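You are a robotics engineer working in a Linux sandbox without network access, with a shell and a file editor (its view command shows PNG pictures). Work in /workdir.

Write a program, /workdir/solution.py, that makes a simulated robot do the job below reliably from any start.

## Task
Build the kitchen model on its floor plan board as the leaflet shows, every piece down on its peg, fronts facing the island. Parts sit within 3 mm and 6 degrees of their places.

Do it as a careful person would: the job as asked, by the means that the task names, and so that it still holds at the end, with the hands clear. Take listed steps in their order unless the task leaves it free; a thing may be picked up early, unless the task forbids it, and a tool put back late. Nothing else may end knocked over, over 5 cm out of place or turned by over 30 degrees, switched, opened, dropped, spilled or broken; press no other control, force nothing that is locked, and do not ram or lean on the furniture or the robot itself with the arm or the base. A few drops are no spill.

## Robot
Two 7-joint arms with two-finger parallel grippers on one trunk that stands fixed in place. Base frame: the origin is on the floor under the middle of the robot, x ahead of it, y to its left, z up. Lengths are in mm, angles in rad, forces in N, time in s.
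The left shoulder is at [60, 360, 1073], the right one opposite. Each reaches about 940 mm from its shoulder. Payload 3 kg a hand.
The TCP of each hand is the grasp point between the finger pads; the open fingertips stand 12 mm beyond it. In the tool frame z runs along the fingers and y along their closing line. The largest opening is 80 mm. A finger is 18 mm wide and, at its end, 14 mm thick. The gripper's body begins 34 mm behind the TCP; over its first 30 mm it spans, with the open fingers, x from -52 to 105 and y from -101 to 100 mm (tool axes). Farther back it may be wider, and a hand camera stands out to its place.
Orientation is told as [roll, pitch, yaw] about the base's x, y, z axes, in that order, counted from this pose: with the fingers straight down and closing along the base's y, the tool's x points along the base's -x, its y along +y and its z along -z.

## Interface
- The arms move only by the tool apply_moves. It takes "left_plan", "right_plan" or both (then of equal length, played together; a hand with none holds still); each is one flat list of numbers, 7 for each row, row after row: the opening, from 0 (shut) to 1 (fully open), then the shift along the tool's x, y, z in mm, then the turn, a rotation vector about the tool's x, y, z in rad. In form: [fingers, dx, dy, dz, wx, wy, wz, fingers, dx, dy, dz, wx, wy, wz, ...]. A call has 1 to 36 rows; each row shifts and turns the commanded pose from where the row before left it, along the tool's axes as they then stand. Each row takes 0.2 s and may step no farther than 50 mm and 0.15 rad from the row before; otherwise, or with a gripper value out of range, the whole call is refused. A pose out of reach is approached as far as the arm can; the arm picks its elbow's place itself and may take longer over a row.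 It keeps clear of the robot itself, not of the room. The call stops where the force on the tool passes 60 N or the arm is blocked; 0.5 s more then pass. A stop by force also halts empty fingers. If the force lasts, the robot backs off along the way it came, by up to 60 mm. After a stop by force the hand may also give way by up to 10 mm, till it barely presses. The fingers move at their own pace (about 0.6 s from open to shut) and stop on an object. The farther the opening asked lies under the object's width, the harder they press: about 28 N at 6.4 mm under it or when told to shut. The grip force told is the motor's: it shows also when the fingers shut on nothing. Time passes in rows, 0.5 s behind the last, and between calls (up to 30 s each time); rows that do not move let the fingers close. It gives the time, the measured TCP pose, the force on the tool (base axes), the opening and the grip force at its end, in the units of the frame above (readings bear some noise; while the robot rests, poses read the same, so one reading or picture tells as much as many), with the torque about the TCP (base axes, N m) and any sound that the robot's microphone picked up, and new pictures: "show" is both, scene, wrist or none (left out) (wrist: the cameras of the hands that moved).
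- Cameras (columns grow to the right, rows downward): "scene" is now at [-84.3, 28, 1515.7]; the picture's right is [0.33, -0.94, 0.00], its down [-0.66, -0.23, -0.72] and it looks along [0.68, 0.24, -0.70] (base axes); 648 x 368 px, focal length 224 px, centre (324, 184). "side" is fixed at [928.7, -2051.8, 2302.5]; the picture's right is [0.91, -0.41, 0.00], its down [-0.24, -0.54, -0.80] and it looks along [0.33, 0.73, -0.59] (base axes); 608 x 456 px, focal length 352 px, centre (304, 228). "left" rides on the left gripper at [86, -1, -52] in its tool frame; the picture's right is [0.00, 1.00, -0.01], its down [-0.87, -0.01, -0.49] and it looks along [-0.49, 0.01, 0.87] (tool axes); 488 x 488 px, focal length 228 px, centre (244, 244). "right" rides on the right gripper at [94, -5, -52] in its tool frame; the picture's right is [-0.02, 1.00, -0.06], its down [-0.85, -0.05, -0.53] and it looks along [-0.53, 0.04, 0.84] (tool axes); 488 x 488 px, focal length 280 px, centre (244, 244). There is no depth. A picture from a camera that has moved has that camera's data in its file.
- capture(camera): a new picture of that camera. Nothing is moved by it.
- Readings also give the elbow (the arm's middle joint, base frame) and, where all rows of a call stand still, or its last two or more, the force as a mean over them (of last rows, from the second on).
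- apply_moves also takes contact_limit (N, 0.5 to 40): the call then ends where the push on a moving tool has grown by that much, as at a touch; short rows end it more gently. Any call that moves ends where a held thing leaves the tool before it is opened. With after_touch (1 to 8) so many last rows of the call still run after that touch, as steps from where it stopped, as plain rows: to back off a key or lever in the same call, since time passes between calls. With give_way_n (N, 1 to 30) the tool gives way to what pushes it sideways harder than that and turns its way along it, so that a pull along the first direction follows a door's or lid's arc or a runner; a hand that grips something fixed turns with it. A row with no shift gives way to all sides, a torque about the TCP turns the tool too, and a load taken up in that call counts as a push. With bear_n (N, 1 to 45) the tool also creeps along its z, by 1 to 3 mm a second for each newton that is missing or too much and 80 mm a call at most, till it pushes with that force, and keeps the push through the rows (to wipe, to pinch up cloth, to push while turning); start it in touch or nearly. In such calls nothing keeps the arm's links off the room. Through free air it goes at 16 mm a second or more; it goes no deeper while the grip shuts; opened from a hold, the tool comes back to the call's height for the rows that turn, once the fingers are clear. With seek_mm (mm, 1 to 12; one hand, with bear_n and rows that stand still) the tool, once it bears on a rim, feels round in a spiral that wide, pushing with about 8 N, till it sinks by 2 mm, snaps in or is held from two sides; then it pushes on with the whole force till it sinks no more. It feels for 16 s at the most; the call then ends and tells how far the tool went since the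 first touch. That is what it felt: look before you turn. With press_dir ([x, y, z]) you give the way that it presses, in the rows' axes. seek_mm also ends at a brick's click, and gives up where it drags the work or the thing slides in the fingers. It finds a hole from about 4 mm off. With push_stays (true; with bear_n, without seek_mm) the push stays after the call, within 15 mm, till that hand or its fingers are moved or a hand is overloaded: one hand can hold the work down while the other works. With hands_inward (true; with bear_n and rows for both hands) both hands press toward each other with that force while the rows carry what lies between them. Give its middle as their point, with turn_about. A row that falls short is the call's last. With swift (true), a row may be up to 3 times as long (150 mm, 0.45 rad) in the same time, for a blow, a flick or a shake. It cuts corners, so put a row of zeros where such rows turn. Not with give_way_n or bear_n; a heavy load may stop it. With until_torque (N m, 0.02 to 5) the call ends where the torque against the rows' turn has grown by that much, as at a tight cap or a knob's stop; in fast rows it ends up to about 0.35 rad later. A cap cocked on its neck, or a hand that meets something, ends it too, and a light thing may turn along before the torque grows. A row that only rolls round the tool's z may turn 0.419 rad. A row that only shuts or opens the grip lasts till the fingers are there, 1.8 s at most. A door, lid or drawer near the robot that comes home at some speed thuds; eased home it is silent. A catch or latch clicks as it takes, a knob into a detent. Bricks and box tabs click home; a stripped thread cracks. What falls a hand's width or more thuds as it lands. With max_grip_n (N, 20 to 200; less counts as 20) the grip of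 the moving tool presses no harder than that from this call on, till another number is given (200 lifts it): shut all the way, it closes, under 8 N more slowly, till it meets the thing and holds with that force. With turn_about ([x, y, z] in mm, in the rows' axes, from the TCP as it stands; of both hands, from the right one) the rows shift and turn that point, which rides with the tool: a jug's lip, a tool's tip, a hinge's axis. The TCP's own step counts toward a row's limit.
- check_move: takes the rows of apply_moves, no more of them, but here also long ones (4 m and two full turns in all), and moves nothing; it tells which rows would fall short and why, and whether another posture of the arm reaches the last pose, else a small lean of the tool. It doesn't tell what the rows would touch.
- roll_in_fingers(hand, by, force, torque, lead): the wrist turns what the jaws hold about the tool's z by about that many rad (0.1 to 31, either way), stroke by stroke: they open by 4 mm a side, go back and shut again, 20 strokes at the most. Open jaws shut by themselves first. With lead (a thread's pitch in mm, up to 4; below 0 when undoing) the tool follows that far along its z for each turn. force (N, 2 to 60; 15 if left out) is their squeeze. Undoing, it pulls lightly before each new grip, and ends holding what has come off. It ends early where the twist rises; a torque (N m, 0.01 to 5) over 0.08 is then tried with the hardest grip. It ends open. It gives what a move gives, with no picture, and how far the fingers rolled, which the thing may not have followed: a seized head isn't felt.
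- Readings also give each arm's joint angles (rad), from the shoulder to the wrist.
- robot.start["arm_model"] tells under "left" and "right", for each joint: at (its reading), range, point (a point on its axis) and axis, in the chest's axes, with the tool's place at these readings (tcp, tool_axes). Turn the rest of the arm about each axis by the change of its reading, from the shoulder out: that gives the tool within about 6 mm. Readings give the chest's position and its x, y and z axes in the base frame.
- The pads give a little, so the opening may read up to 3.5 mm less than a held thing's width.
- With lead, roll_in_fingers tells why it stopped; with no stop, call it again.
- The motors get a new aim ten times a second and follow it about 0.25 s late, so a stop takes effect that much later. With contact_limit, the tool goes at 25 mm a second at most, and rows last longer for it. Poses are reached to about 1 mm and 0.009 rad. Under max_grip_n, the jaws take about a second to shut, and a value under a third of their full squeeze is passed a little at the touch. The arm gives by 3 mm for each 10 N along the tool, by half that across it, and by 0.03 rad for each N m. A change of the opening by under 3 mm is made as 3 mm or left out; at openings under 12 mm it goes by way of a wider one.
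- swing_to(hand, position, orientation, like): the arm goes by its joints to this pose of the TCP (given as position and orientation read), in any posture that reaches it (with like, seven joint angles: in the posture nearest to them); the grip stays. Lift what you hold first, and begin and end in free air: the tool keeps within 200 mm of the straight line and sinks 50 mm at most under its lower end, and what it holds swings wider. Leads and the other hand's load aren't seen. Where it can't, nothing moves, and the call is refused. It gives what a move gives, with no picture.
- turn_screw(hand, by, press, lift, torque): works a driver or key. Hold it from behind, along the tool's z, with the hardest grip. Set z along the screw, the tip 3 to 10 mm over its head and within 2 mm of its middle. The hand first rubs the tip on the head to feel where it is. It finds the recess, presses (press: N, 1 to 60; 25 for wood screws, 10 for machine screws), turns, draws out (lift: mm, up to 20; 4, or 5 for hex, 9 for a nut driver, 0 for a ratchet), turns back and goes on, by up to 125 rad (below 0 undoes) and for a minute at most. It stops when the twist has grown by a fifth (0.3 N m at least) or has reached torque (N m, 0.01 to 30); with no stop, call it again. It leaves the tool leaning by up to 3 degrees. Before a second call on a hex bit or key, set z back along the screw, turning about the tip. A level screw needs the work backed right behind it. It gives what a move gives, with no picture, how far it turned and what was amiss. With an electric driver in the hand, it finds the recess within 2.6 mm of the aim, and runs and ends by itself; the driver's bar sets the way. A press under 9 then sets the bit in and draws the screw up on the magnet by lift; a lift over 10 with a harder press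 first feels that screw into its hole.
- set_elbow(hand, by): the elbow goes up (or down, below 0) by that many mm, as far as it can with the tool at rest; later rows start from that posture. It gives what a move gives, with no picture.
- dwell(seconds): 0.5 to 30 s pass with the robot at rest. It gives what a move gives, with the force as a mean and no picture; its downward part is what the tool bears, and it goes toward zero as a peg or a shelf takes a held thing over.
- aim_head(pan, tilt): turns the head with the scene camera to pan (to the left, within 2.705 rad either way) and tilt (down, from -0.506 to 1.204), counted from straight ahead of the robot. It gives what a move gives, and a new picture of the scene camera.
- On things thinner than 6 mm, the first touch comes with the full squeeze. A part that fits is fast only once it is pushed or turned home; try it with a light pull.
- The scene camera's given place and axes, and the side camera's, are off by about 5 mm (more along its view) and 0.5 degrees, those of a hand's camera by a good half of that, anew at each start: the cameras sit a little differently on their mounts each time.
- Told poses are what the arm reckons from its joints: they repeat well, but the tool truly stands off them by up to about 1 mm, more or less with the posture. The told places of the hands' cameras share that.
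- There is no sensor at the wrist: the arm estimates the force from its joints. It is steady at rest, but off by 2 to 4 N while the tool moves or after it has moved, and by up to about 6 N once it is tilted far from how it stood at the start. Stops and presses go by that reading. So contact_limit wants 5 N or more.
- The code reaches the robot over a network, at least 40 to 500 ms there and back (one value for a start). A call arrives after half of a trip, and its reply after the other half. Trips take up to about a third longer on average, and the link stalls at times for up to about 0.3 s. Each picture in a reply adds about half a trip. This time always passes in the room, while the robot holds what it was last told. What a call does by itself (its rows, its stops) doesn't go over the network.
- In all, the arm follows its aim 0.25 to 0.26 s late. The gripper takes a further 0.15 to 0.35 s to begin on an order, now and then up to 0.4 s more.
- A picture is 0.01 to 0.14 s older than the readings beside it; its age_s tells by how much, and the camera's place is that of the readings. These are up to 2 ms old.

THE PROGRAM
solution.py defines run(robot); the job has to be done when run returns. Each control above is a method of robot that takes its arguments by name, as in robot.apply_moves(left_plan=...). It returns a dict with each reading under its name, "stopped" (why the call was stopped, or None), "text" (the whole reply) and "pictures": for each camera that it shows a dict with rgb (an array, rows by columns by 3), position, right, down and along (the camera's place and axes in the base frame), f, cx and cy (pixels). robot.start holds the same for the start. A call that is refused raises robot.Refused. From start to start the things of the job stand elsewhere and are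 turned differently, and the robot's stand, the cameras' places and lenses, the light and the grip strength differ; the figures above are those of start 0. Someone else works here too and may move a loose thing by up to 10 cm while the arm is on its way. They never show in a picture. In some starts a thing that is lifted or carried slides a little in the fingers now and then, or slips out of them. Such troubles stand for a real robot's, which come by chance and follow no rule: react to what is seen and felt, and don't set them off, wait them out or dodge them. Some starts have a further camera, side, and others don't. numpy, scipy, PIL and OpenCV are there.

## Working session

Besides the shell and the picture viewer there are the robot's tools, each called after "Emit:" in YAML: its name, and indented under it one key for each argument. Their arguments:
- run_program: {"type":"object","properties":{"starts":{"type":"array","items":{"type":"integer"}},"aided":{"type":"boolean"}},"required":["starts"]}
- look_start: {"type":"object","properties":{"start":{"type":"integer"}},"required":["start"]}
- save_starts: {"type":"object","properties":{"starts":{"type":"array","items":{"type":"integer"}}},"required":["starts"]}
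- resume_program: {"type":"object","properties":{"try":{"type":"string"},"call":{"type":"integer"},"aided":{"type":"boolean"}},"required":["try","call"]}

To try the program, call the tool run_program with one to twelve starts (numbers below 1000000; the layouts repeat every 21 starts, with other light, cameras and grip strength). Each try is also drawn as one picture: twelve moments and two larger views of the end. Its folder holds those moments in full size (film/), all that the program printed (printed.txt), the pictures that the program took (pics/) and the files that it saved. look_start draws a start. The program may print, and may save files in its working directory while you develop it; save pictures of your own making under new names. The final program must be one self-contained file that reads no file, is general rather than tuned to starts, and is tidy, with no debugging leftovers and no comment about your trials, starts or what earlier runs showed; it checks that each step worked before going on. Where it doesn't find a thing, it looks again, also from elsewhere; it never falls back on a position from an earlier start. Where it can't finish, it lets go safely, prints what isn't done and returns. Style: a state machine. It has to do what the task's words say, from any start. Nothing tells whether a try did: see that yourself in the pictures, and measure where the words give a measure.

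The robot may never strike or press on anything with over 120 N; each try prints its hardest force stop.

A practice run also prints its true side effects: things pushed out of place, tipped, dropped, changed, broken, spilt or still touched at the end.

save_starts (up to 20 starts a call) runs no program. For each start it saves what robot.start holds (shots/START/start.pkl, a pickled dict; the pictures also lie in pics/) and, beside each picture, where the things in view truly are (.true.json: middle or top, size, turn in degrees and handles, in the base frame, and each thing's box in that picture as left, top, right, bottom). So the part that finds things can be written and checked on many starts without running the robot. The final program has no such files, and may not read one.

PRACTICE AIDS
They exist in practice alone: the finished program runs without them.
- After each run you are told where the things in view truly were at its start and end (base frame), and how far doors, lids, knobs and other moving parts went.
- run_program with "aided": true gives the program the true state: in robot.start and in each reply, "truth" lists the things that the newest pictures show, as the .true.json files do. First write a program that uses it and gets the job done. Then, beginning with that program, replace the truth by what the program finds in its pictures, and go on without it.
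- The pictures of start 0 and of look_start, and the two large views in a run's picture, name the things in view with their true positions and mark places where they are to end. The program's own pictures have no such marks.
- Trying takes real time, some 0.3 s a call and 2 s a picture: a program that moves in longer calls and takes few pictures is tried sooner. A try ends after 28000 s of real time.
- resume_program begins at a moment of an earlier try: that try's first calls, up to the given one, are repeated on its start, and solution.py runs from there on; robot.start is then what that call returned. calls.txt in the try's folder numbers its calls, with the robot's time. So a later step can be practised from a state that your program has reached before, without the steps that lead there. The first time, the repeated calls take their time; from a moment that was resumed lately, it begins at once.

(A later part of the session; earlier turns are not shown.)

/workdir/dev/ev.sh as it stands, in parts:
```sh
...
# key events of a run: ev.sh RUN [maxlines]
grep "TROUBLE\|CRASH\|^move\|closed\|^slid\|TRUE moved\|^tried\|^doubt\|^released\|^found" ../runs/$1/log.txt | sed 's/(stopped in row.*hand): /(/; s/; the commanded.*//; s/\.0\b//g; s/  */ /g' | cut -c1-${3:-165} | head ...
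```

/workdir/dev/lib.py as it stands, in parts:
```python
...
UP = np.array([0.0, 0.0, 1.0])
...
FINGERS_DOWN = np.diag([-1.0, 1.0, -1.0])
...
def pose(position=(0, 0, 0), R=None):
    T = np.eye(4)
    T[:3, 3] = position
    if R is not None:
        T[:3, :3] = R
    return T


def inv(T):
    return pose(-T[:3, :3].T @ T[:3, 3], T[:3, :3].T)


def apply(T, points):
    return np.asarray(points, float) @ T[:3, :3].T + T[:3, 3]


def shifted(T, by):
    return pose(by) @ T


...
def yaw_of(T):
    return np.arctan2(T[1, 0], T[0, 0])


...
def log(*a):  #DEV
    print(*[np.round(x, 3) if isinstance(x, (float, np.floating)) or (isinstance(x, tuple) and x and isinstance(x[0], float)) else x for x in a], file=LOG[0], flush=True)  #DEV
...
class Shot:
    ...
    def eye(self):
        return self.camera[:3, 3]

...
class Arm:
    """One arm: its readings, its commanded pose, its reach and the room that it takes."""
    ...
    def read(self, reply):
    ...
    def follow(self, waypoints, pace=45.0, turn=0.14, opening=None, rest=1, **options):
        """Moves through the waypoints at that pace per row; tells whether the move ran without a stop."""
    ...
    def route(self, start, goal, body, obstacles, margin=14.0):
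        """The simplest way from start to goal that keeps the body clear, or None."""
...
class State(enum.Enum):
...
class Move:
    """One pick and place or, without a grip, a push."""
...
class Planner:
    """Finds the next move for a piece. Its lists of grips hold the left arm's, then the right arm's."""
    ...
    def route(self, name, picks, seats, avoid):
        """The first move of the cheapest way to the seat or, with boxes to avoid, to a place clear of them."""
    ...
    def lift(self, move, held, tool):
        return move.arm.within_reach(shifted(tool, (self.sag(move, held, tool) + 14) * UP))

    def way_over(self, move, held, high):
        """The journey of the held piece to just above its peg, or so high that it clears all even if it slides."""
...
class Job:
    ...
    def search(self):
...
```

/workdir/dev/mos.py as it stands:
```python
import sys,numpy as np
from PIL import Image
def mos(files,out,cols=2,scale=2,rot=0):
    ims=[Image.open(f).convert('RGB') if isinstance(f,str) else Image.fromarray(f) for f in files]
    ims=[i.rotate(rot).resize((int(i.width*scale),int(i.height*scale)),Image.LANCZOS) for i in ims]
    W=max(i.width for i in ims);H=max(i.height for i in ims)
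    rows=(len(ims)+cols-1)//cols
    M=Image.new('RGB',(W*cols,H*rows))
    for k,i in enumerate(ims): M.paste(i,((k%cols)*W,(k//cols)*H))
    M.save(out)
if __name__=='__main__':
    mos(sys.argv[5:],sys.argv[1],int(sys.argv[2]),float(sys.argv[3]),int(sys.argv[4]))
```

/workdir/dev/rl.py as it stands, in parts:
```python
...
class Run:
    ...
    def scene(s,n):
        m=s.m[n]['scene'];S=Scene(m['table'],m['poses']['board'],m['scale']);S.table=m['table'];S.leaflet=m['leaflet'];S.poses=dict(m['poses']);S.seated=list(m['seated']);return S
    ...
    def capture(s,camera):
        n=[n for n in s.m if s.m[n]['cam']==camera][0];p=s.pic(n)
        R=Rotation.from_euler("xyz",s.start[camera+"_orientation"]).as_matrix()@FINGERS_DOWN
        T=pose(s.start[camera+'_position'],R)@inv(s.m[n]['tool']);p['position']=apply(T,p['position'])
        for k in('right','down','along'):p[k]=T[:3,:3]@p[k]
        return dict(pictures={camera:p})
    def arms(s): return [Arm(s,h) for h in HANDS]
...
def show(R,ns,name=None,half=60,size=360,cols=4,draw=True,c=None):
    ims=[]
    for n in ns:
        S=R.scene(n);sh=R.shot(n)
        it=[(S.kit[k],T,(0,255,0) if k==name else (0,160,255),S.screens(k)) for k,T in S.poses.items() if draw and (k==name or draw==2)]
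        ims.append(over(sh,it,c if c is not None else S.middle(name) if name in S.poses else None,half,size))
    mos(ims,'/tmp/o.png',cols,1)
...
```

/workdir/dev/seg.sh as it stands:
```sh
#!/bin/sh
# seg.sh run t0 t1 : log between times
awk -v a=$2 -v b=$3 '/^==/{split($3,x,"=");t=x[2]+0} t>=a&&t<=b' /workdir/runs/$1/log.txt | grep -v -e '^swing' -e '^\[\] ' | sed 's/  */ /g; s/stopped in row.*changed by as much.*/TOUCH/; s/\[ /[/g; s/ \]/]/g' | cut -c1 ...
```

```bash
cd /workdir/dev; cat src/40_arm.py
```

```text
# ---------------------------------------------------------------- arms

UPPER_ARM, FOREARM, WRIST_OFFSET, HAND_LENGTH = 326.6, 392.8, 88.0, 207.0
SPAN = (222.0, 714.0)           # shoulder to wrist, folded and stretched
TWIST = 2.72                    # usable turn of the last joint to either side of its middle
EASY_RANGE = np.array([2.2, 4, 2.0, 4, 4, 4, 4])    # keeps the shoulder from turning over
WHY = collections.Counter()  #DEV
FULL_GAP = 80.0
RISES = (0, 15, 30, 50, 70, 95, 120, 145, 220, 320)
LINK_RADIUS, LINK_MARGIN = 58.0, 14.0


class Trouble(Exception):
    """A step didn't go as planned."""


class NoWay(Trouble):
    """The arm can't get to a pose."""


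@dataclasses.dataclass
class Journey:
    """Where a hand is to go, and what it has to keep clear of."""

    goal: np.ndarray
    body: Boxes                 # the hand and its load, in the tool frame
    obstacles: Boxes
    beyond: tuple = ()          # poses that have to be open to the arm from the goal
    cushion: Boxes = Boxes()    # what the hand alone keeps clear of


class Arm:
    """One arm: its readings, its commanded pose, its reach and the room that it takes."""

    def __init__(self, robot, hand):
        self.robot, self.hand = robot, hand
        self.side = 1.0 if hand == "left" else -1.0
        self.model = {key: np.array(value) for key, value in robot.start["arm_model"][hand].items()}
        self.limits = np.clip(self.model["range"] + [0.02, -0.02], -EASY_RANGE[:, None], EASY_RANGE[:, None])
        self.chest = pose(robot.start["chest position"])
        self.shoulder = apply(self.chest, self.model["point"][0])
        self.read(robot.start)
        self.aim, self.opening = self.tool, min(self.gap, FULL_GAP)
        self.home = pose((300, self.side * 340, 1400), FINGERS_DOWN)
        self.other_arm = Boxes.spanning((0, 365, -215 * self.side, -480 * self.side, 1380, 1730),
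                                        (-200, 135, -250 * self.side, -470 * self.side, 700, 1600))
        self.mount = np.zeros(6)
        self.first_shot = self.shoot()
        self.lens = inv(self.tool) @ self.first_shot.told

    def read(self, reply):
        R = Rotation.from_euler("xyz", reply[self.hand + "_orientation"]).as_matrix() @ FINGERS_DOWN
        self.tool = pose(reply[self.hand + "_position"], R)
        self.gap = reply[self.hand + "_finger_gap"]
        self.force = np.array(reply[self.hand + "_wrist_force"])
        self.joints = np.array(reply[self.hand + "_joint angles"])
        self.reply = reply  #DEV
        self.stopped, self.text = reply["stopped"], reply["text"]

    def shoot(self):
        picture = self.robot.capture(camera=self.hand)["pictures"][self.hand]
        return Shot(picture, self.mount, self.tool, hand_screen(self.gap).at(self.tool))

    def preview(self, tool):
        """A shot with a stale picture, to tell what the camera would see from that tool pose."""
        shot = copy.copy(self.first_shot)
        shot.told, shot.blockers = tool @ self.lens, hand_screen(FULL_GAP).at(tool)
        return shot

    def follow(self, waypoints, pace=45.0, turn=0.14, opening=None, rest=1, **options):
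        """Moves through the waypoints at that pace per row; tells whether the move ran without a stop."""
        if opening is not None:
            self.opening = float(np.clip(opening, 0, FULL_GAP))
        steps, at = [], self.aim
        for target in waypoints:
            distance, angle = apart(at, target)
            count = int(np.ceil(max(distance / pace, angle / turn) - 1e-4))
            steps += [between(at, target, (i + 1) / count) for i in range(count)]
            at = target
        steps += [at] * max(rest, not steps)
        for first in range(0, len(steps), 36):
            rows, passed = [], [self.aim] + steps[first:first + 36]
            for step in steps[first:first + 36]:
                change = inv(self.aim) @ step
                rows += [self.opening / FULL_GAP, *change[:3, 3], *rotvec(change[:3, :3])]
                self.aim = step
            self.read(self.robot.apply_moves(**{self.hand + "_plan": [float(v) for v in rows]}, **options))
            distance, angle = apart(self.aim, self.tool)
            if self.stopped or distance > 16 or angle > 0.1:
                self.aim = nearest_on(passed, self.tool) if "row's line" in str(self.stopped) else self.tool
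                return False
        return True

    def move(self, waypoints, pace=45.0, **options):
        if not self.follow(waypoints, pace, **options):
            raise Trouble(f"the {self.hand} arm was stopped ({self.stopped or 'it fell short'})")

    def wipe(self, waypoints, force):
        """Builds up a downward press, then moves through the waypoints in the same call."""
        length = sum(apart(a, b)[0] for a, b in zip(waypoints, waypoints[1:]))
        waypoints = [between(self.aim, waypoints[0], share) for share in (0.6, 0.8)] + list(waypoints)
        self.follow(waypoints, max(length / (34 - len(waypoints)), 4), bear_n=force, press_dir=(-self.aim[2, :3]).tolist())
        self.aim = shifted(self.aim, (self.tool - self.aim)[2, 3] * UP)

    def correction(self, target):
        """The aim that would bring the tool from where it reads to the target."""
        return target @ inv(self.tool) @ self.aim

    def home_in(self, target, point, tolerance):
        """Corrects the aim until a point that rides with the tool stands above its place at the target."""
        for share in (1.0, 0.7, 0.5):
            if np.linalg.norm((apply(target, point) - apply(self.tool, point))[:2]) < tolerance:
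                break
            self.move([between(self.aim, self.correction(target), share)], 6.0, rest=0)

    def wrist(self, tools):
        """Where the hand hangs from the wrist, and the way from there to the wrist's middle."""
        along = tools[..., :3, 2]
        root = tools[..., :3, 3] - HAND_LENGTH * along
        back = self.shoulder - root
        return root, unit(back - along * np.sum(back * along, -1, keepdims=True))

    def span(self, tools):
        root, way = self.wrist(tools)
        return np.linalg.norm(root + WRIST_OFFSET * way - self.shoulder, axis=-1)

    def lean_and_heading(self, tools):
        """Splits orientations into a lean off the plumb line and a heading within the last joint's range."""
        along, across = tools[..., :3, 2], tools[..., :3, 0]
        level = -across[..., :2] - along[..., :2] * (across[..., 2:] / np.maximum(1 - along[..., 2:], 1e-6))
        middle = self.easy_heading(tools)
        heading = middle + wrap(np.arctan2(level[..., 1], level[..., 0]) - middle)
        return unit(np.cross(-UP, along)) * np.arccos(np.clip(-along[..., 2:], -1, 1)), heading

    def easy_heading(self, tools):
        out = tools[..., :3, 3] - HAND_LENGTH * tools[..., :3, 2] - self.shoulder
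        return np.arctan2(out[..., 1], out[..., 0]) - self.side * np.pi / 4

    def twist(self, tools):
        return np.abs(self.lean_and_heading(tools)[1] - self.easy_heading(tools))

    def reaches(self, tools, spare=0.0):
        span = self.span(tools)
        return (span > SPAN[0] + spare) & (span < SPAN[1] - spare) & (self.twist(tools) < TWIST)

    def within_reach(self, tool):
        """The pose, shifted level towards or away from the shoulder as far as the arm needs."""
        for _ in range(4):
            span = self.span(tool)
            excess = span - np.clip(span, SPAN[0] - 5, SPAN[1] - 1)
            if abs(excess) < 0.2:
                break
            tool = shifted(tool, -excess * unit((self.wrist(tool)[0] - self.shoulder) * [1, 1, 0]))
        return tool

    def chain(self, joints):
        """The tool pose at these joint angles, the Jacobian (m, rad), and each joint's axis and point."""
        R, shift, axes, points = np.eye(3), self.chest[:3, 3], np.zeros((7, 3)), np.zeros((7, 3))
        for i, turn in enumerate(joints - self.model["at"]):
            axes[i], points[i] = R @ self.model["axis"][i], R @ self.model["point"][i] + shift
            step = rot(axes[i] * turn)
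            R, shift = step @ R, step @ (shift - points[i]) + points[i]
        tool = pose(R @ self.model["tcp"] + shift, R @ self.model["tool_axes"].T)
        return tool, np.vstack([np.cross(axes, tool[:3, 3] - points).T / 1000, axes.T]), axes, points

    def solve(self, joints, target, nudge=0.0):
        """The nearest joint angles that put the tool at a pose close by, or None if a joint would leave its easy range."""
        low, high = np.minimum(self.limits[:, 0], joints - 0.01), np.maximum(self.limits[:, 1], joints + 0.01)
        joints = joints + nudge
        for _ in range(8):
            tool, slopes, _, _ = self.chain(joints)
            turn = cv2.Rodrigues(target[:3, :3] @ tool[:3, :3].T)[0].ravel()
            error = np.concatenate([(target[:3, 3] - tool[:3, 3]) / 1000, turn])
            if np.abs(error).max() < 4e-4:
                WHY.update(np.flatnonzero((joints < low) | (joints > high)) + 1)  #DEV
                return joints if np.all((low < joints) & (joints < high)) else None
            joints = joints + slopes.T @ np.linalg.solve(slopes @ slopes.T + 1e-5 * np.eye(6), error)
        return None

    def link_room(self, joints, obstacles):
        """How far the arm's links, taken as balls, stay from the obstacles."""
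        _, _, axes, points = self.chain(joints)
        elbow, wrist = points[3], points[4]
        forearm = axes[4] * np.sign(axes[4] @ (elbow - wrist))
        balls = np.array([points[2], elbow + 45 * axes[3], elbow - 45 * axes[3], wrist + 320 * forearm,
                          wrist + 220 * forearm, wrist + 110 * forearm - self.side * 60 * axes[5],
                          wrist - self.side * 72 * axes[5], wrist])
        return obstacles.distances(balls).min() - LINK_RADIUS

    def swivel(self, joints):
        """How far the elbow stands beside the upright plane through shoulder and wrist."""
        points = self.chain(joints)[3]
        return (points[3] - points[0]) @ unit(np.cross(UP, points[4] - points[0]))

    def postures(self, joints, obstacles):
        """This posture, then those that the elbow can swing to while the tool rests, the most upright first."""
        if abs(self.swivel(joints)) < 110:
            yield joints
        tool, found = self.chain(joints)[0], [joints]
        need = min(LINK_MARGIN, self.link_room(joints, obstacles) - 3)
        for sense in (-1, 1):
            q, way = joints, sense * np.linalg.svd(self.chain(joints)[1])[2][-1]
            for _ in range(10):
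                idle = np.linalg.svd(self.chain(q)[1])[2][-1]
                way = idle * np.sign(idle @ way)
                q = self.solve(q, tool, 0.25 * way)
                if q is None or self.link_room(q, obstacles) < need or abs(q[2]) > max(1.5, abs(joints[2])):
                    break
                found.append(q)
        yield from sorted(found, key=lambda q: abs(self.swivel(q)) + 40 * abs(q[2]) + 30 * abs(q[4])
                          - 1.5 * min(self.link_room(q, obstacles), 70))

    def track(self, joints, way, obstacles):
        """The postures in which the arm would follow the way, as far as it reaches and stays clear."""
        need, passed = min(LINK_MARGIN, self.link_room(joints, obstacles) - 1), []
        for tool in way:
            joints = self.solve(joints, tool)
            if joints is None or self.link_room(joints, obstacles) < need:
                break
            passed.append(joints)
        return passed

    def legs(self, joints, way, obstacles, beyond=()):
        """Splits a way into legs (posture to start in, poses, last posture) that keep the links clear, or None.

        The poses beyond its end have to be open to the arm without a further change of posture.
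        """
        legs = []
        while len(legs) < 5:
            best = (joints, [])
            for posture in self.postures(joints, obstacles):
                passed = self.track(posture, [*way, *beyond], obstacles)
                if len(passed) == len(way) + len(beyond):
                    return legs + [(posture, way, passed[-1])]
                best = max(best, (posture, passed), key=lambda option: len(option[1]))
            count = min(len(best[1]) - 1, len(way))
            if count < 1:
                break
            joints = best[1][count - 1]
            legs.append((best[0], way[:count], joints))
            way = way[count:]
        return None

    def take_posture(self, joints):
        """Swings the elbow in small steps, so that the tool stays where it is."""
        start = self.joints
        count = int(np.ceil(np.abs(joints - start).max() / 0.4 - 0.15))
        orientation = Rotation.from_matrix(self.aim[:3, :3] @ FINGERS_DOWN).as_euler("xyz")
        for i in range(count):
            like = start + (joints - start) * (i + 1) / count
            self.read(self.robot.swing_to(hand=self.hand, position=self.aim[:3, 3].tolist(),
                                          orientation=orientation.tolist(), like=like.tolist()))
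            log("swing", self.hand, like, self.joints, apart(self.aim, self.tool), self.text.split("\n")[0])  #DEV

    def rehearse(self, joints, start, journey):
        """The posture in which a journey would end, or None if there is no clear way."""
        obstacles, beyond = journey.obstacles + self.other_arm, journey.beyond
        way = self.route(start, journey.goal, journey.body, obstacles + journey.cushion)
        legs = way and self.legs(joints, way, obstacles, beyond)
        if not legs: log("  rehearsal fails", "legs" if way else "route", len(beyond))  #DEV
        return legs[-1][-1] if legs else None

    def travel(self, journey, pace=45.0, **options):
        """Makes a journey by a clear way. The other arm has to be at home."""
        obstacles, beyond = journey.obstacles + self.other_arm, journey.beyond
        ends = self.aim, journey.goal, journey.body, obstacles + journey.cushion
        way = self.route(*ends) or self.route(*ends, margin=5.0)
        for _ in range(8 if way else 0):
            legs = self.legs(self.joints, way, obstacles, beyond)
            if not legs:
                break
            self.take_posture(legs[0][0])
            clear = len(self.track(self.joints, [*way, *beyond], obstacles))
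            through = clear == len(way) + len(beyond)
            leg = way if through else way[:max(clear - 1, 0)]
            if leg and not self.confirms(leg):
                break
            if leg:
                self.move(leg, pace, **options)
            if through:
                return
            way = way[len(leg):]
        log("no way", way is None, self.aim[:3, 3], journey.goal[:3, 3], self.joints)  #DEV
        raise NoWay(f"the {self.hand} arm has no clear way")

    def confirms(self, waypoints):
        """Asks the robot whether it can follow the waypoints from where it stands."""
        keep = np.unique(np.linspace(0, len(waypoints) - 1, min(36, len(waypoints))).round().astype(int))
        rows, at = [], self.aim
        for i in keep:
            change = inv(at) @ waypoints[i]
            rows += [self.opening / FULL_GAP, *change[:3, 3], *rotvec(change[:3, :3])]
            at = waypoints[i]
        try:
            return "fall short" not in self.robot.check_move(**{self.hand + "_plan": [float(v) for v in rows]})["text"]
        except self.robot.Refused:
            return False

    def body(self, gap):
        """The hand with its camera and bracket, in the tool frame."""
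        camera = Boxes.spanning((-14, 14, -14, 14, -27, 1)).at(self.lens)
        bracket = Boxes.spanning((30, self.lens[0, 3], -12, 12, -100, self.lens[2, 3] - 16))
        return hand_boxes(gap) + camera + bracket

    def wrist_boxes(self, tools):
        root, way = self.wrist(tools)
        frames = tools.copy()
        frames[:, :3] = np.stack([way, np.cross(tools[:, :3, 2], way), tools[:, :3, 2], root], -1)
        return Boxes.spanning((30, 150, 56 * self.side, -120 * self.side, -70, 55)).at_each(frames)

    def sweep(self, start, goal, step=30.0):
        """Poses from start to goal that turn the hand the way round that its last joint allows."""
        (lean0, heading0), (lean1, heading1) = self.lean_and_heading(start), self.lean_and_heading(goal)
        travel = goal[:3, 3] - start[:3, 3]
        turn = np.hypot(heading1 - heading0, np.linalg.norm(lean1 - lean0))
        count = max(1, int(np.ceil(max(np.linalg.norm(travel) / step, turn / 0.125))))
        return [pose(start[:3, 3] + k * travel,
                     rot(lean0 + k * (lean1 - lean0)) @ rot_z(heading0 + k * (heading1 - heading0)) @ FINGERS_DOWN)
                for k in np.arange(1, count + 1) / count]

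    def clearances(self, tools, body, obstacles, far=24.0):
        """How far the hand, with what it holds, and the wrist stay from the obstacles at each pose."""
        hand = body.at_each(tools).gaps(obstacles, far).reshape(len(tools), len(body) * len(obstacles))
        return np.hstack([hand, self.wrist_boxes(tools).gaps(obstacles, far)]).min(1, initial=far)

    def detours(self, start, goal):
        """The corners of ways from start to goal: straight up, level and straight down; then bent away from the sides."""
        low, high = sorted((start[2, 3], goal[2, 3]))
        lower = [low + rise for rise in (145, 70, 15) if low + rise < high - 40]
        asides = [(-80, -40 * self.side, 0), (30, -100 * self.side, 0), (-160, -80 * self.side, 0)]
        for height, aside in itertools.chain(
                itertools.product(lower + [high + rise for rise in RISES], [None]),
                itertools.product(lower + [high + rise for rise in (30, 80, 140, 220)], asides)):
            if height < max(high, self.home[2, 3]) + 1:
                corners = [shifted(end, (height - end[2, 3]) * UP) for end in (start, goal)]
                corners[1:1] = [shifted(corner, aside) for corner in corners if aside]
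                yield [start] + [self.within_reach(corner) for corner in corners] + [goal]

    def route(self, start, goal, body, obstacles, margin=14.0):
        """The simplest way from start to goal that keeps the body clear, or None."""
        ends = np.array([start, goal])
        rooms = self.clearances(ends, body, obstacles)
        for corners in self.detours(start, goal):
            way = [self.within_reach(tool) for a, b in zip(corners, corners[1:])
                   if max(apart(a, b)) > 0.01 for tool in self.sweep(a, b, 42.0)][:-1] + [goal]
            tools = np.array(way + [between(a, b, 0.5) for a, b in zip([start] + way, way)])
            away = np.linalg.norm(tools[:, None, :3, 3] - ends[:, :3, 3], axis=2)
            aside = (np.linalg.norm(tools[:, None, :2, 3] - ends[:, :2, 3], axis=2)
                     + 70 * np.linalg.norm(tools[:, None, :3, :3] - ends[:, :3, :3], axis=(2, 3)))
            need = np.minimum(rooms - 1.5, 0.7 * rooms) + 0.2 * np.maximum(aside - 4, 0)
            need = np.minimum(margin, np.maximum(need, np.where(away > 150, 2, -np.inf)).min(1))
            if np.all(self.clearances(tools, body, obstacles, margin) >= need):
                return way
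        return None

    def viewpoints(self, chance, points, ways, near, obstacles, count=12000):
        """Clear poses, drawn by chance, from which the camera faces one of the points from about its way."""
        pick = chance.integers(len(points), size=count)
        outward = unit(ways[pick] + chance.normal(0, 0.25, (count, 3)))
        eyes = points[pick] + outward * near * chance.uniform(0.7, 1.8, (count, 1))
        leans, headings = chance.normal(0, 0.35, (count, 3)) * [1, 1, 0], chance.uniform(-np.pi, np.pi, (count, 1)) * UP
        tools = np.tile(np.eye(4), (count, 1, 1))
        tools[:, :3, :3] = (Rotation.from_rotvec(leans) * Rotation.from_rotvec(headings)).as_matrix() @ FINGERS_DOWN
        tools[:, :3, 3] = eyes - tools[:, :3, :3] @ self.lens[:3, 3]
        facing = np.sum(tools[:, :3, :3] @ self.lens[:3, 2] * outward, 1) < -0.87
        ahead = (tools[:, 0, 3] > 280) & (tools[:, 1, 3] * self.side > -300)
        tools = tools[facing & ahead & (np.linalg.norm(leans, axis=1) < 0.7) & self.reaches(tools, 10)][:600]
        return tools[self.clearances(tools, self.body(FULL_GAP), obstacles + self.other_arm) > 18][:250]
```

```bash
cd /workdir/dev; sh seg.sh 020_start50 224 326 150 | grep -v "^  pic\|^ pic" | head -50; python3 - <<'E'
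from rl import *
R=Run('020_start50')
print(R.ns(134,180))
ns=R.ns(140,170)[:8]
show(R,ns,'corner',half=60,size=300,cols=4,draw=False)
E
```

```text
== CHOOSE t=224.3
route corner 6.298 6.001
move corner left tool [642.7 568.73 778.05] [-0.24 0.1 -0.97] 44.599 61.599 grip [-0.62 -0.66 37.95] to [567.41 240.5 752.3] True 0.0
== REACH t=224.3
sight corner [-0.06 0.1 0. 0. 0. 0.47] tool [28.82 0.48 -105.38 -0.14 0.13 0.51]
 ERR corner [-0.2 -0. -0.5] yaw 0.2 tilt 0.0 0
== GRASP t=265.5
sight corner [-0.32 -0.11 0. 0. 0. -0.47] tool [0.46 0.26 0.17 0.12 0.18 -0.45]
 ERR corner [0. -0.3 -0.5] yaw -0.3 tilt 0.0 0
closed 44.2 44.599 [-0.4 1.1 2.4]
== CARRY t=276.8
 TRUE moved corner [642.0, 569.0, 764.0] -> [567.0, 241.0, 805.0] 110.0 -> 12.0 tilt 0
held 0.872 [-0.07 -0.14 0.56 0.03 0.37 0.1] 0.882 [-0.22 -0. 0.67 0. 0.57 -0.] 0.982
base board [0.29 0.11 0. 0. 0. 0.09] [0.96 370.]
 ERR corner [0.5 -0.5 -0.1] yaw 0.5 tilt 0.1 0
 ERR board [0.9 -0.3 -0.2] yaw 0.4 tilt 0.0 0
 TRUE moved corner [567.0, 241.0, 805.0] -> [568.0, 241.0, 788.0] 12.0 -> 12.0 tilt 0
held 0.868 [-0.23 0.09 0.58 0.03 0.36 0.09] 0.882 [-0.45 -0. 0.74 0. 0.6 0.] 1.11
base board [-0.07 -0.04 0. 0. 0. -0.] [0.88 320.]
 ERR corner [-0.2 0.1 0.2] yaw 0.5 tilt 0.1 0
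 ERR board [0.8 -0.4 -0.2] yaw 0.4 tilt 0.0 0
== SEAT t=287.9
press [0.3 -0.13 -0.33 -0.37 0.23 0.31] [-1. -0.1 2.3] TOUCH
tried corner [0.56 -0.1 0.15] 0.399
== RELEASE t=293.7
 TRUE moved corner [568.0, 241.0, 788.0] -> [579.0, 232.0, 781.0] 12.0 -> 14.0 tilt 15
 presence corner 0.365 92 1.0
released corner [2.59 1.67 0. 0. -0. 3.16]
 ERR corner [-9.2 10.8 -5.3] yaw 1.5 tilt 0.0 15
== CHOOSE t=299.7
== SEARCH t=299.7
look 500 6 0.82
 review board 0.904 4287 [-0.14 -0.19 0. 0. 0. -0.08]
 refit corner 5 0.293 0.322 [0.71 -0.54 -3.14 -1.06 0.39 2.73]
 review corner 0.293 [2.51 -0.14 0. -0. 0. -4.42] [5.1 1.67 0. 0. -0. -1.26]
 refit microwave 6 1.018 1.042 [-0.03 -0.22 -0.67 -0.17 0.04 0.03]
 review microwave 1.018 [-0.07 -0.31 0. 0. 0. 1.42] False
found [] unsure [] missing []
[134, 139, 143, 148, 151, 157, 161, 164, 167, 170, 173, 176]
```

View /tmp/o.png

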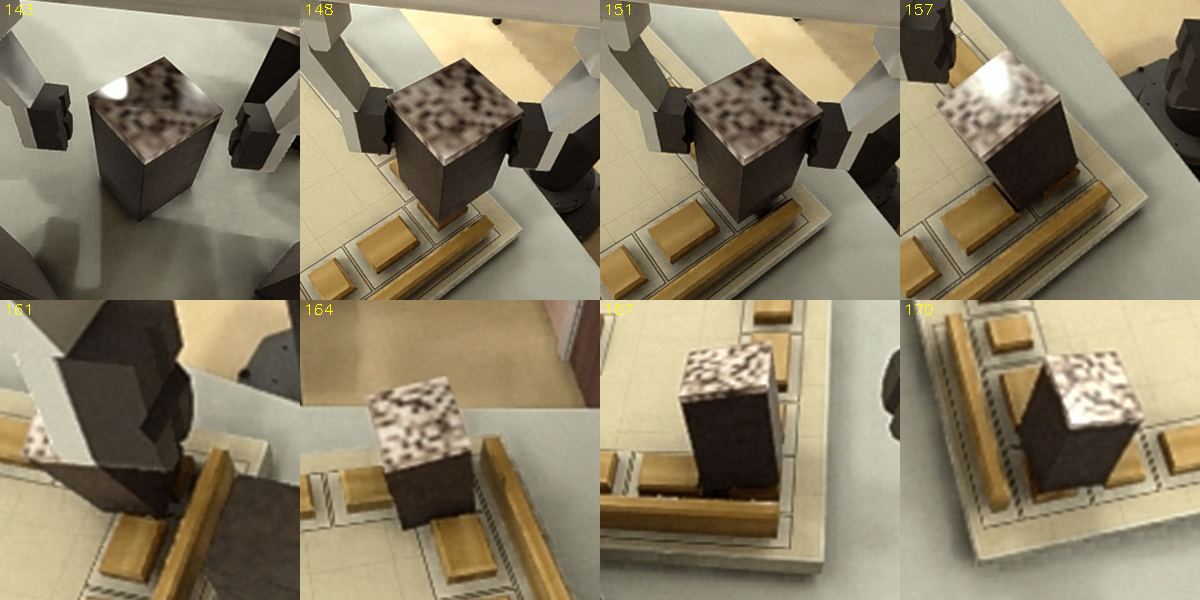

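```bash
cd /workdir/runs/020_start50; ls; sed -n '150,160p' calls.txt | cut -c1-400
```

```text
calls.txt
film
film.png
log.txt
pics
printed.txt
shots.pkl
solution.py
150 287.9 s apply_moves
151 288.4 s capture
152 289.9 s apply_moves
153 291.1 s apply_moves
154 293.7 s apply_moves
155 295.3 s apply_moves
156 297.5 s apply_moves
157 297.9 s capture
158 299.7 s apply_moves
159 300.4 s check_move
160 303.2 s apply_moves
```

```bash
cd /workdir/dev; cat > /tmp/d.py <<'E'
import glob,re,math
C={"corner":32,"narrow cabinet":38,"drawers":26,"dishwasher":29,"sink":44,"wide cabinet":54,"microwave":30,"fridge":52,"oven":35,"pantry":25}
for d in sorted(glob.glob('/workdir/runs/*/log.txt')):
    L=open(d).read().split('\n');sc=1
    for i,l in enumerate(L):
        if l.startswith('calibrated'):
            m=re.search(r'\] ([01]\.\d+) \[',l);sc=float(m[1]) if m else 1
        m=re.match(r'move (.*) (left|right) tool \[.*?\] \[.*?\] ([\d.]+) ([\d.]+)',l)
        if m and m[1] in C and abs(float(m[3])-sc*math.hypot(C[m[1]],30))<.3:
            print(d[14:-8],re.sub(' +',' ',l)[:150])
            for k in L[i+1:i+70]:
                if k.startswith('move '):break
                if re.match(r'closed|tried|released|TROUBLE|slid',k): print('     ',re.sub(' +',' ',k)[:100])
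E
python3 /tmp/d.py; grep -n "" ../runs/020_start50/printed.txt | head -3 | cut -c1-200
```

```text
014_start8 move corner left tool [642.98 568.6 778.2 ] [-0.24 0.1 -0.97] 44.59 61.59 grip [-0.62 -0.66 37.94] to [567.64 240.26 752.45] True 0.0
      closed 44.5 44.59 [ 1.1 -0.1 1.2]
      tried corner [-0.13 0.29 -0.03] 0.001
      released corner [0.19 0.17 0. 0. 0. 0.26]
020_start44 move drawers left tool [737.78 652.02 768.46] [-0.02 0.26 -0.97] 37.793 54.793 grip [ 0.68 0.59 35.86] to [506.46 498.36 732.59] False 0.0
      closed 37.6 37.793 [ 0.5 -0.3 0.3]
      released drawers [ 0.41 0.93 0. -0. -0. 0.3 ]
020_start46 move drawers left tool [682.49 130.95 773.72] [ 0.32 -0.38 -0.87] 36.995 48.25 grip [-4.84 -4.2 36.39] to [403.49 9.97 748.51] False 0.0
      closed 35.9 36.995 [-1.1 0.8 0.8]
      released drawers [1.17 0.61 0. 0. 0. 0.27]
020_start49 move narrow cabinet left tool [565.96 261.74 799.02] [ 0.37 0.27 -0.89] 47.355 56.196 grip [ 4.37 5.53 35.73] to [632.65 147.28 754.34] False 0.0
      closed 46.2 47.355 [0.1 1.7 1. ]
      slid H [-0.8 -0.2 -6.7]
      released narrow cabinet [-1.39 1.36 0. -0. -0. -1.37]
020_start50 move corner left tool [642.7 568.73 778.05] [-0.24 0.1 -0.97] 44.599 61.599 grip [-0.62 -0.66 37.95] to [567.41 240.5 752.3 ] True 0.0
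      closed 44.2 44.599 [-0.4 1.1 2.4]
      tried corner [ 0.56 -0.1 0.15] 0.399
      released corner [ 2.59 1.67 0. 0. -0. 3.16]
1:carry: the right arm was stopped (stopped in row 5 (right hand): the force on the tool changed by as much as was asked; the commanded pose now lies on the row's line, as far along as the tool got)
2:carry: the left arm was stopped (stopped in row 5 (left hand): the force on the tool changed by as much as was asked; the commanded pose now lies on the row's line, as far along as the tool got)
3:carry: the left arm was stopped (stopped in row 4 (left hand): the force on the tool changed by as much as was asked; the commanded pose now lies on the row's line, as far along as the tool got)
```

```bash
cd /workdir/dev; sh seg.sh 020_start49 316 466 150 | grep  "^move\|^route\|closed\|slid\|tried\|^press" | head -24; python3 - <<'E'
from rl import *
R=Run('020_start49')
ns=R.ns(219,270)[:12]
show(R,ns,'narrow cabinet',half=70,size=300,cols=4,draw=False)
E
```

```text
route narrow cabinet 0.829 11.332
move narrow cabinet left tool [682.5 402.38 768.6] [0. -0. -1.] 37.168 54.168 grip [0. 0. 26.] to [743.42 495.35 742.6] False 0.0
closed 37.4 37.168 [1.3 -1.7 0.3]
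press [-0.98 -0.06 0.1 -0.17 -0.11 -0.2] [1.5 -2.3 0.6] TOUCH
route narrow cabinet 2.108 4.276
move narrow cabinet left tool [750.26 484.79 782.63] [-0.25 0.43 -0.87] 29.343 46.343 grip [-12.33 0. 40.02] to [585.55 253.82 754.34] True 0.0
closed 29.2 29.343 [2.5 -1.5 0.8]
press [3.9 -0.02 -5.9 0.3 -0.34 0.18] [-0.9 0.6 0.1] TOUCH
press [2.99 0.05 -4.58 0.3 -0.34 0.18] [-1.1 -0.1 0.3] TOUCH
tried narrow cabinet [0.09 -0.07 0.05] 5.463
press [1.83 0.27 -6.99 -0.1 0.17 -0.12] [-1.7 0.4 1.1] TOUCH
press [1.78 -0.12 -4.13 -0.19 0.17 -0.17] [0.4 -0.3 3.9] TOUCH
tried narrow cabinet [-1.68 0.04 -0.98] 4.463
press [2.47 1.06 -5.34 0.35 -0.23 0.09] [-1.6 0.3 1.1] TOUCH
press [2.31 0.75 -3.82 0.49 -0.23 0.14] [-1.7 2.8 3.3] TOUCH
tried narrow cabinet [-0.91 1.17 -0.53] 4.463
press [2.67 -1.53 -6.27 0.06 0.29 0.39] [-2.3 -0.1 1.8] TOUCH
press [2.59 -1.43 -6.2 0.06 0.29 0.39] [-2.8 -1.3 1.6] TOUCH
tried narrow cabinet [-0.66 -1.57 -0.39] 6.663
press [2.28 1.75 -8.69 -0.16 0.29 0.08] [-0.9 0.3 1.4] TOUCH
tried narrow cabinet [-1.92 1.63 -1.12] 8.663
press [3.88 1.75 -5.57 -0.17 0.29 0.1] [-1.4 -0.3 1.8] TOUCH
press [3.8 1.52 -5.5 -0.17 0.29 0.1] [-1.5 0.4 1.3] TOUCH
tried narrow cabinet [0.52 2.01 0.3] 6.663
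```

View /tmp/o.png

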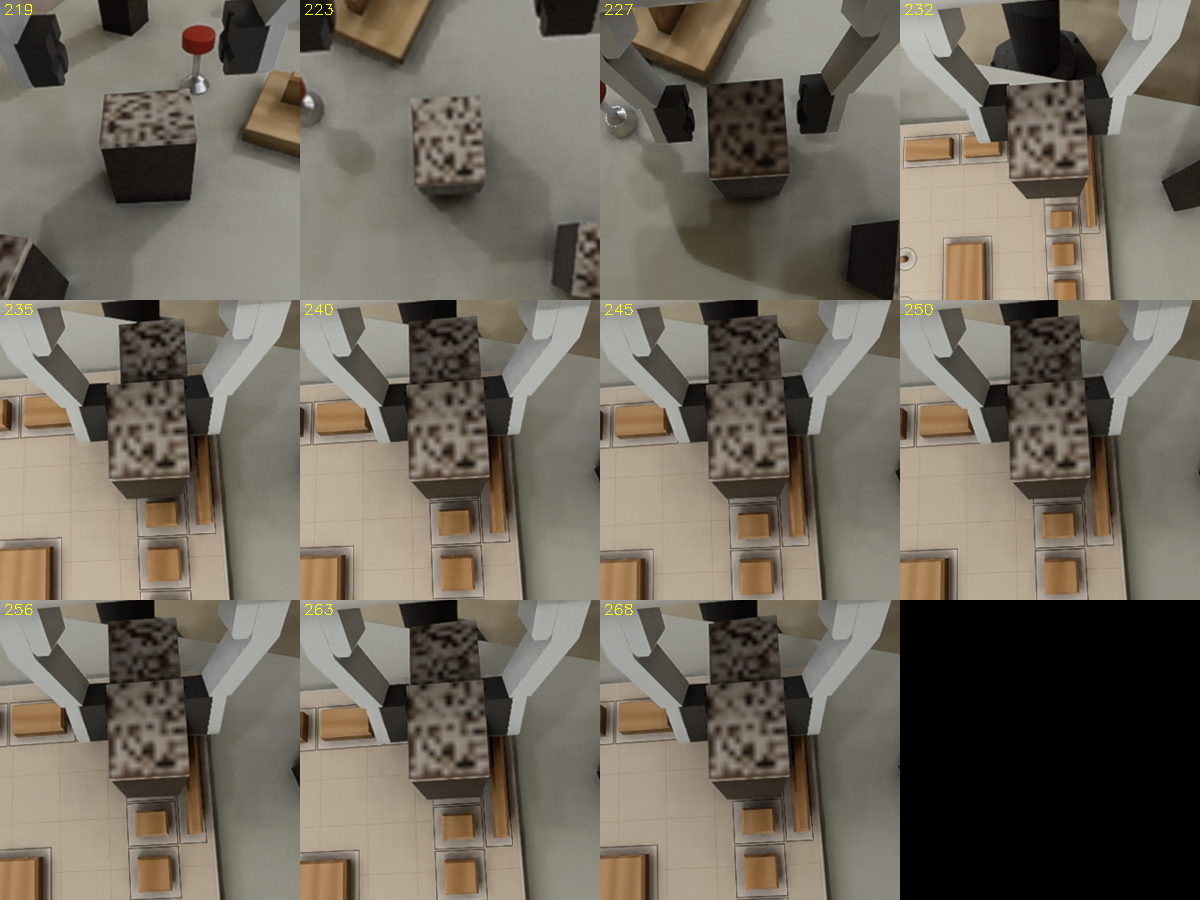

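```bash
cd /workdir/dev; cat > /tmp/d.py <<'E'
import glob,re,math
for d in sorted(glob.glob('/workdir/runs/*/log.txt')):
    L=open(d).read().split('\n');t=0
    for i,l in enumerate(L):
        if l.startswith('=='): t=l
        if l.startswith('move '): mv=l
        if l.startswith('  pic'): pic=l.split()[1]
        if l.startswith('TROUBLE') and ('left the tool' in l or 'slipped' in l):
            print(d[14:-8],t,'#'+pic,re.sub(' +',' ',l)[8:200]);print('    ',re.sub(' +',' ',mv)[:170])
            n=0
            for k in L[i+1:i+60]:
                if k.startswith('move '):break
                if 'TRUE moved' in k or (k.startswith('==') and n==0): print('     ',re.sub(' +',' ',k)[:120]);n+=1
E
python3 /tmp/d.py | sed 's/\.0\b//g; s/the commanded.*//'
```

```text
012_start16 == CARRY t=326.2 #182 CARRY the left arm was stopped (stopped in row 8 (left hand): the held thing left the tool; 
     move corner left tool [689.08 437.78 771.13] [ 0. 0. -1.] 29.736 46.736 grip [ 0. 0. 24.87] to [715.64 222.33 757.41] True 0
      == RECOVER t=328.4
       TRUE moved corner [689, 437, 767] -> [703, 353, 767] -61 -> -71 tilt 0
012_start16 == CARRY t=1233.7 #879 CARRY the left arm was stopped (stopped in row 5 (left hand): the held thing left the tool; 
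     move sink left tool [622.97 531.13 784.39] [ 0.17 0.2 -0.97] 27.878 44.878 grip [ 0.91 0. 38.13] to [649.82 228.56 757.41] True 0
      == RECOVER t=1235.5
014_start1 == CARRY t=451.5 #210 CARRY the left arm was stopped (stopped in row 5 (left hand): the held thing left the tool; 
     move narrow cabinet left tool [ 570.03 -150.36 792.71] [-0.24 -0.11 -0.97] 31.903 48.903 grip [ 0.91 0. 44.3 ] to [684.02 193.34 761.17] True 0
      == RECOVER t=454
       TRUE moved narrow cabinet [569, -150, 773] -> [665, -208, 778] 25 -> 110 tilt 90
019_start21 == SCOOP t=487.4 #322 SCOOP the left arm was stopped (stopped in row 4 (left hand): the held thing left the tool; 
     move microwave left tool [691.31 632.65 824.78] [ 0.14 0.69 -0.71] 29.168 46.168 grip [-1.27 0. 87.48] to [646.88 31.05 737.3 ] False 0
      == RECOVER t=496.8
       TRUE moved wall [707, 670, 757] -> [712, 667, 748] 92 -> 93 tilt 78
       TRUE moved wall [712, 667, 748] -> [710, 673, 748] 93 -> 97 tilt 78
       TRUE moved wall [710, 673, 748] -> [709, 671, 757] 97 -> 93 tilt 76
       TRUE moved wall [709, 671, 757] -> [713, 676, 767] 93 -> 87 tilt 79
       TRUE moved wall [713, 676, 767] -> [705, 538, 815] 87 -> 142 tilt 82
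019_start34 == SCOOP t=493.4 #284 SCOOP the left arm was stopped (stopped in row 4 (left hand): the held thing left the tool; 
     move dishwasher left tool [652.45 430.76 784.33] [ 0. 0. -1.] 28.529 41.979 grip [ 0. 0. 39.24] to [670.15 218.8 745.08] False 0
      == RECOVER t=503.3
       TRUE moved wall [639, 560, 766] -> [645, 557, 757] 86 -> 86 tilt 78
       TRUE moved wall [645, 557, 757] -> [645, 562, 757] 86 -> 90 tilt 78
       TRUE moved wall [645, 562, 757] -> [642, 560, 766] 90 -> 86 tilt 77
       TRUE moved wall [642, 560, 766] -> [646, 565, 775] 86 -> 81 tilt 80
       TRUE moved wall [646, 565, 775] -> [597, 441, 825] 81 -> -33 tilt 83
020_start43 == CARRY t=280.9 #188 CARRY the left arm was stopped (stopped in row 3 (left hand): the held thing left the tool; 
     move narrow cabinet left tool [ 569.65 -149.87 792.71] [-0.23 -0.11 -0.97] 31.844 48.844 grip [ 0.91 0. 44.21] to [683.65 193.67 761.24] True 0
      == RECOVER t=282.1
       TRUE moved narrow cabinet [569, -150, 773] -> [628, -178, 770] 25 -> 98 tilt 90
       TRUE moved hob [653, -199, 754] -> [657, -204, 754] 0 -> 2 tilt 0
020_start47 == CARRY t=860.2 #585 CARRY the left arm was stopped (stopped in row 4 (left hand): the held thing left the tool; 
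     move fridge left tool [565.96 300.21 828.01] [-0. 0. -1.] 31.307 48.307 grip [ 0. 0. 96.21] to [842.24 193.04 744.32] True 0
      == RECOVER t=861.6
       TRUE moved fridge [566, 300, 788] -> [630, 217, 755] -46 -> -164 tilt 87
020_start47 == GRASP t=1887.9 #1376 GRASP the left arm was stopped (stopped in row 5 (left hand): the held thing left the tool; 
     move oven left tool [699.36 23.35 839.89] [ 0.13 0.23 -0.97] 31.307 48.307 grip [ -0.91 0. 108.09] to [843.28 146.22 744.32] True 0
      == RECOVER t=1895.8
020_start47 == CARRY t=1897 #1376 CARRY the oven has slipped out of the fingers
     move oven left tool [699.36 23.35 839.89] [ 0.13 0.23 -0.97] 31.307 48.307 grip [ -0.91 0. 108.09] to [843.28 146.22 744.32] True 0
      == RECOVER t=1899.2
020_start48 == CARRY t=381.3 #226 CARRY the left arm was stopped (stopped in row 5 (left hand): the held thing left the tool; 
     move drawers left tool [384.24 552.43 774.53] [ 0.23 0.67 -0.71] 31.903 48.903 grip [-2.02 0. 43.39] to [456.93 143.4 743.9 ] False 0
      == RECOVER t=383
       TRUE moved drawers [385, 554, 756] -> [438, 587, 745] 70 -> 27 tilt 90
020_start49 == CARRY t=461.7 #268 CARRY the left arm was stopped (stopped in row 4 (left hand): the held thing left the tool; 
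     move narrow cabinet left tool [750.26 484.79 782.63] [-0.25 0.43 -0.87] 29.343 46.343 grip [-12.33 0. 40.02] to [585.55 253.82 754.34] True 0
      == RECOVER t=463.5
       TRUE moved corner [553, 241, 781] -> [534, 237, 781] 18 -> 15 tilt 15
       TRUE moved narrow cabinet [588, 252, 787] -> [571, 261, 785] 18 -> 18 tilt 29
020_start49 == CARRY t=1672.1 #1042 CARRY the left arm was stopped (stopped in row 6 (left hand): the held thing left the tool; 
     move drawers left tool [560.11 43.25 782.63] [-0.37 -0.34 -0.87] 29.343 46.343 grip [ 6.47 0. 40.02] to [615.78 263.51 754.34] True 0
      == RECOVER t=1674.6
       TRUE moved drawers [555, 38, 766] -> [514, -186, 16] 43 -> 0 tilt 90
020_start49 == CARRY t=1676 #1042 CARRY the drawers has slipped out of the fingers
     move drawers left tool [560.11 43.25 782.63] [-0.37 -0.34 -0.87] 29.343 46.343 grip [ 6.47 0. 40.02] to [615.78 263.51 754.34] True 0
      == RECOVER t=1681.2
       TRUE moved drawers [555, 38, 766] -> [514, -186, 16] 43 -> 0 tilt 90
```

```bash
cd /workdir/dev; cat > t32.py <<'E'
from rl import *
LOG[0]=open('/dev/null','w')
for run,n,name,row,land in (('020_start43',188,'narrow cabinet',3,(628,-178)),('020_start47',585,'fridge',4,(630,217)),('020_start49',1042,'drawers',6,(514,-186))):
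    R=Run(run);S=R.scene(n);arms=R.arms();P=Planner(S,arms);tool=R.m[n]['tool'];arm=arms[0]
    mv=Move(State.GRASP,name,arm,[(tool,45)],30*S.scale,inv(S.poses[name])@tool,None,np.eye(4));held=inv(mv.grip)
    st=P.lift(mv,held,tool);J=P.way_over(mv,held,True)
    way=arm.route(st,J.goal,J.body,J.obstacles+arm.other_arm)
    print(run,'row',row,'land',land,'in table',apply(inv(S.table),np.array([*land,0]))[:2].round(), 'tool y',tool[:3,1])
    for T in [tool,st]+way[:7]:
        c=apply(T@held,S.kit[name].middle);print('   ',c.round(),'table',apply(inv(S.table),c).round(),round(np.degrees(yaw_of(T@held))))
E
python3 t32.py; sed -n '188,194p' ../runs/020_start43/calls.txt;  sed -n '1042,1050p' ../runs/020_start49/calls.txt
```

```text
020_start43 row 3 land (628, -178) in table [ -87. -279.] tool y [-0.42  0.91  0.  ]
    [ 569. -150.  773.] table [-142. -244.   24.] 25
    [ 569. -150.  800.] table [-142. -244.   51.] 25
    [ 569. -150.  829.] table [-142. -244.   81.] 25
    [ 569. -150.  859.] table [-142. -244.  111.] 25
    [ 576. -129.  859.] table [-132. -224.  111.] 18
    [ 584. -108.  859.] table [-123. -204.  111.] 12
    [591. -87. 859.] table [-113. -184.  111.] 5
    [599. -66. 859.] table [-103. -164.  111.] -1
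    [606. -45. 859.] table [ -93. -144.  111.] -8
020_start47 row 4 land (630, 217) in table [-191.   30.] tool y [0.72 0.69 0.01]
    [566. 300. 788.] table [-255.  114.   56.] -46
    [566. 300. 827.] table [-255.  114.   95.] -46
    [566. 300. 868.] table [-255.  114.  137.] -46
    [566. 300. 909.] table [-255.  114.  178.] -46
    [566. 300. 950.] table [-255.  114.  219.] -46
    [604. 284. 950.] table [-217.   98.  219.] -52
    [642. 269. 950.] table [-179.   82.  219.] -58
    [679. 253. 950.] table [-141.   66.  219.] -64
    [717. 237. 950.] table [-104.   50.  219.] -70
020_start49 row 6 land (514, -186) in table [-282. -375.] tool y [-0.69  0.72  0.  ]
    [555.  39. 765.] table [-235. -152.   22.] 43
    [555.  39. 792.] table [-235. -152.   49.] 43
    [555.  39. 819.] table [-235. -152.   77.] 43
    [555.  39. 847.] table [-235. -152.  104.] 43
    [566.  77. 847.] table [-223. -114.  104.] 39
    [577. 114. 847.] table [-211.  -77.  104.] 35
    [588. 152. 847.] table [-199.  -39.  104.] 31
    [599. 190. 847.] table [-187.   -2.  104.] 27
    [610. 228. 847.] table [-174.   36.  104.] 22
188 277.1 s capture
189 279.3 s apply_moves
190 280.9 s apply_moves
191 281.0 s check_move
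192 282.1 s apply_moves
193 282.9 s apply_moves
194 283.2 s check_move
1042 1666.8 s capture
1043 1668.0 s apply_moves
1044 1670.3 s apply_moves
1045 1672.1 s apply_moves
1046 1672.4 s check_move
1047 1674.6 s apply_moves
1048 1676.0 s apply_moves
1049 1676.5 s check_move
1050 1681.2 s apply_moves
```

```bash
cd /workdir/dev
cat > /tmp/tail.py <<'E'

def run(robot):
    arm = Arm(robot, "left")
    MODE
    print("gap", arm.gap, arm.reply["left_grip_force"])
    arm.follow([shifted(arm.aim, 27 * UP)], 8)
    a = shifted(arm.aim, 59 * UP)
    arm.follow([a, shifted(a, (37, 105, 0))], 30)
    print(arm.stopped, arm.tool[:3, 3], arm.gap, arm.text[-300:])
    arm.follow([pose((560, -120, 1000), FINGERS_DOWN)])
    r = robot.capture(camera="left")
    print([(t["name"], t["centre"], t["tilt"]) for t in r["truth"] if "narrow" in t["name"] or "hob" in t["name"]])
E
sed 's/MODE/arm.move([], opening=31.8 - 4, rest=5)/' /tmp/tail.py | cat lib.py - > ../solution.py
```

```text
(no output)
```

Emit:
resume_program:
  try: "020_start43"
  call: 188
  aided: true

```text
start 43: the program ran to its end; ended at 284 s after 6 calls; force stops 0; side effects: none; picture: runs/021_start43/film.png
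truly, at the start (base frame, mm): floor plan board middle [625.0, 108.0, 764.0], turned -81.0 degrees; corner block middle [476.0, 472.0, 773.0], turned 29.0 degrees; narrow cabinet block middle [569.0, -150.0, 773.0], turned 25.0 degrees; drawer block middle [560.0, -295.0, 773.0], turned 10.0 degrees; dishwasher block middle [720.0, -136.0, 773.0], turned -104.0 degrees; sink block middle [418.0, 266.0, 773.0], turned 149.0 degrees; wide cabinet block middle [501.0, 382.0, 773.0], turned 11.0 degrees; microwave block middle [599.0, 363.0, 806.0], turned -59.0 degrees; fridge block middle [681.0, 326.0, 806.0], turned 130.0 degrees; oven block middle [561.0, 300.0, 806.0], turned 126.0 degrees; pantry block middle [502.0, 273.0, 806.0], turned 102.0 degrees; cupboard wall block middle [856.0, 388.0, 772.0], turned -169.0 degrees; island block middle [479.0, -223.0, 772.0], turned -89.0 degrees; model island slab middle [634.0, -274.0, 757.0], turned -178.0 degrees; hob block middle [653.0, -199.0, 754.0], turned 0.0 degrees; model bowl piece middle [750.0, -228.0, 757.0], turned -68.0 degrees
truly, at the end (base frame, mm): floor plan board middle [625.0, 108.0, 764.0], turned -81.0 degrees; corner block middle [678.0, 231.0, 786.0], turned 100.0 degrees; narrow cabinet block middle [518.0, -90.0, 769.0], turned -49.0 degrees; drawer block middle [560.0, -295.0, 773.0], turned 10.0 degrees; dishwasher block middle [720.0, -136.0, 773.0], turned -104.0 degrees; sink block middle [418.0, 266.0, 773.0], turned 149.0 degrees; wide cabinet block middle [501.0, 382.0, 773.0], turned 11.0 degrees; microwave block middle [599.0, 363.0, 806.0], turned -59.0 degrees; fridge block middle [681.0, 326.0, 806.0], turned 130.0 degrees; oven block middle [561.0, 300.0, 806.0],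 turned 126.0 degrees; pantry block middle [502.0, 273.0, 806.0], turned 102.0 degrees; cupboard wall block middle [856.0, 388.0, 772.0], turned -169.0 degrees; island block middle [479.0, -223.0, 772.0], turned -89.0 degrees; model island slab middle [634.0, -274.0, 757.0], turned -178.0 degrees; hob block middle [653.0, -199.0, 754.0], turned 0.0 degrees; model bowl piece middle [750.0, -228.0, 757.0], turned -68.0 degrees
gap 31.9 37.0
stopped in row 4 (left hand): the held thing left the tool; the commanded pose is now the measured one [ 579.3 -122.8  879.3] 27.9 5.0, -356.0, 1360.9]
left joints allow a turn about the tool's z of: [5.061, -1.222]
chest position: [0.1, 0.1, 1073.3]
chest axes: [[1.0, 0.0, 0.0001], [0.0, 1.0, 0.0001], [-0.0001, -0.0001, 1.0]]
stopped in row 4 (left hand): the held thing left the tool; the commanded pose is now the measured one
[('narrow cabinet block', [518.0, -90.0, 769.0], 90), ('hob block', [653.0, -199.0, 754.0], 0)]
```

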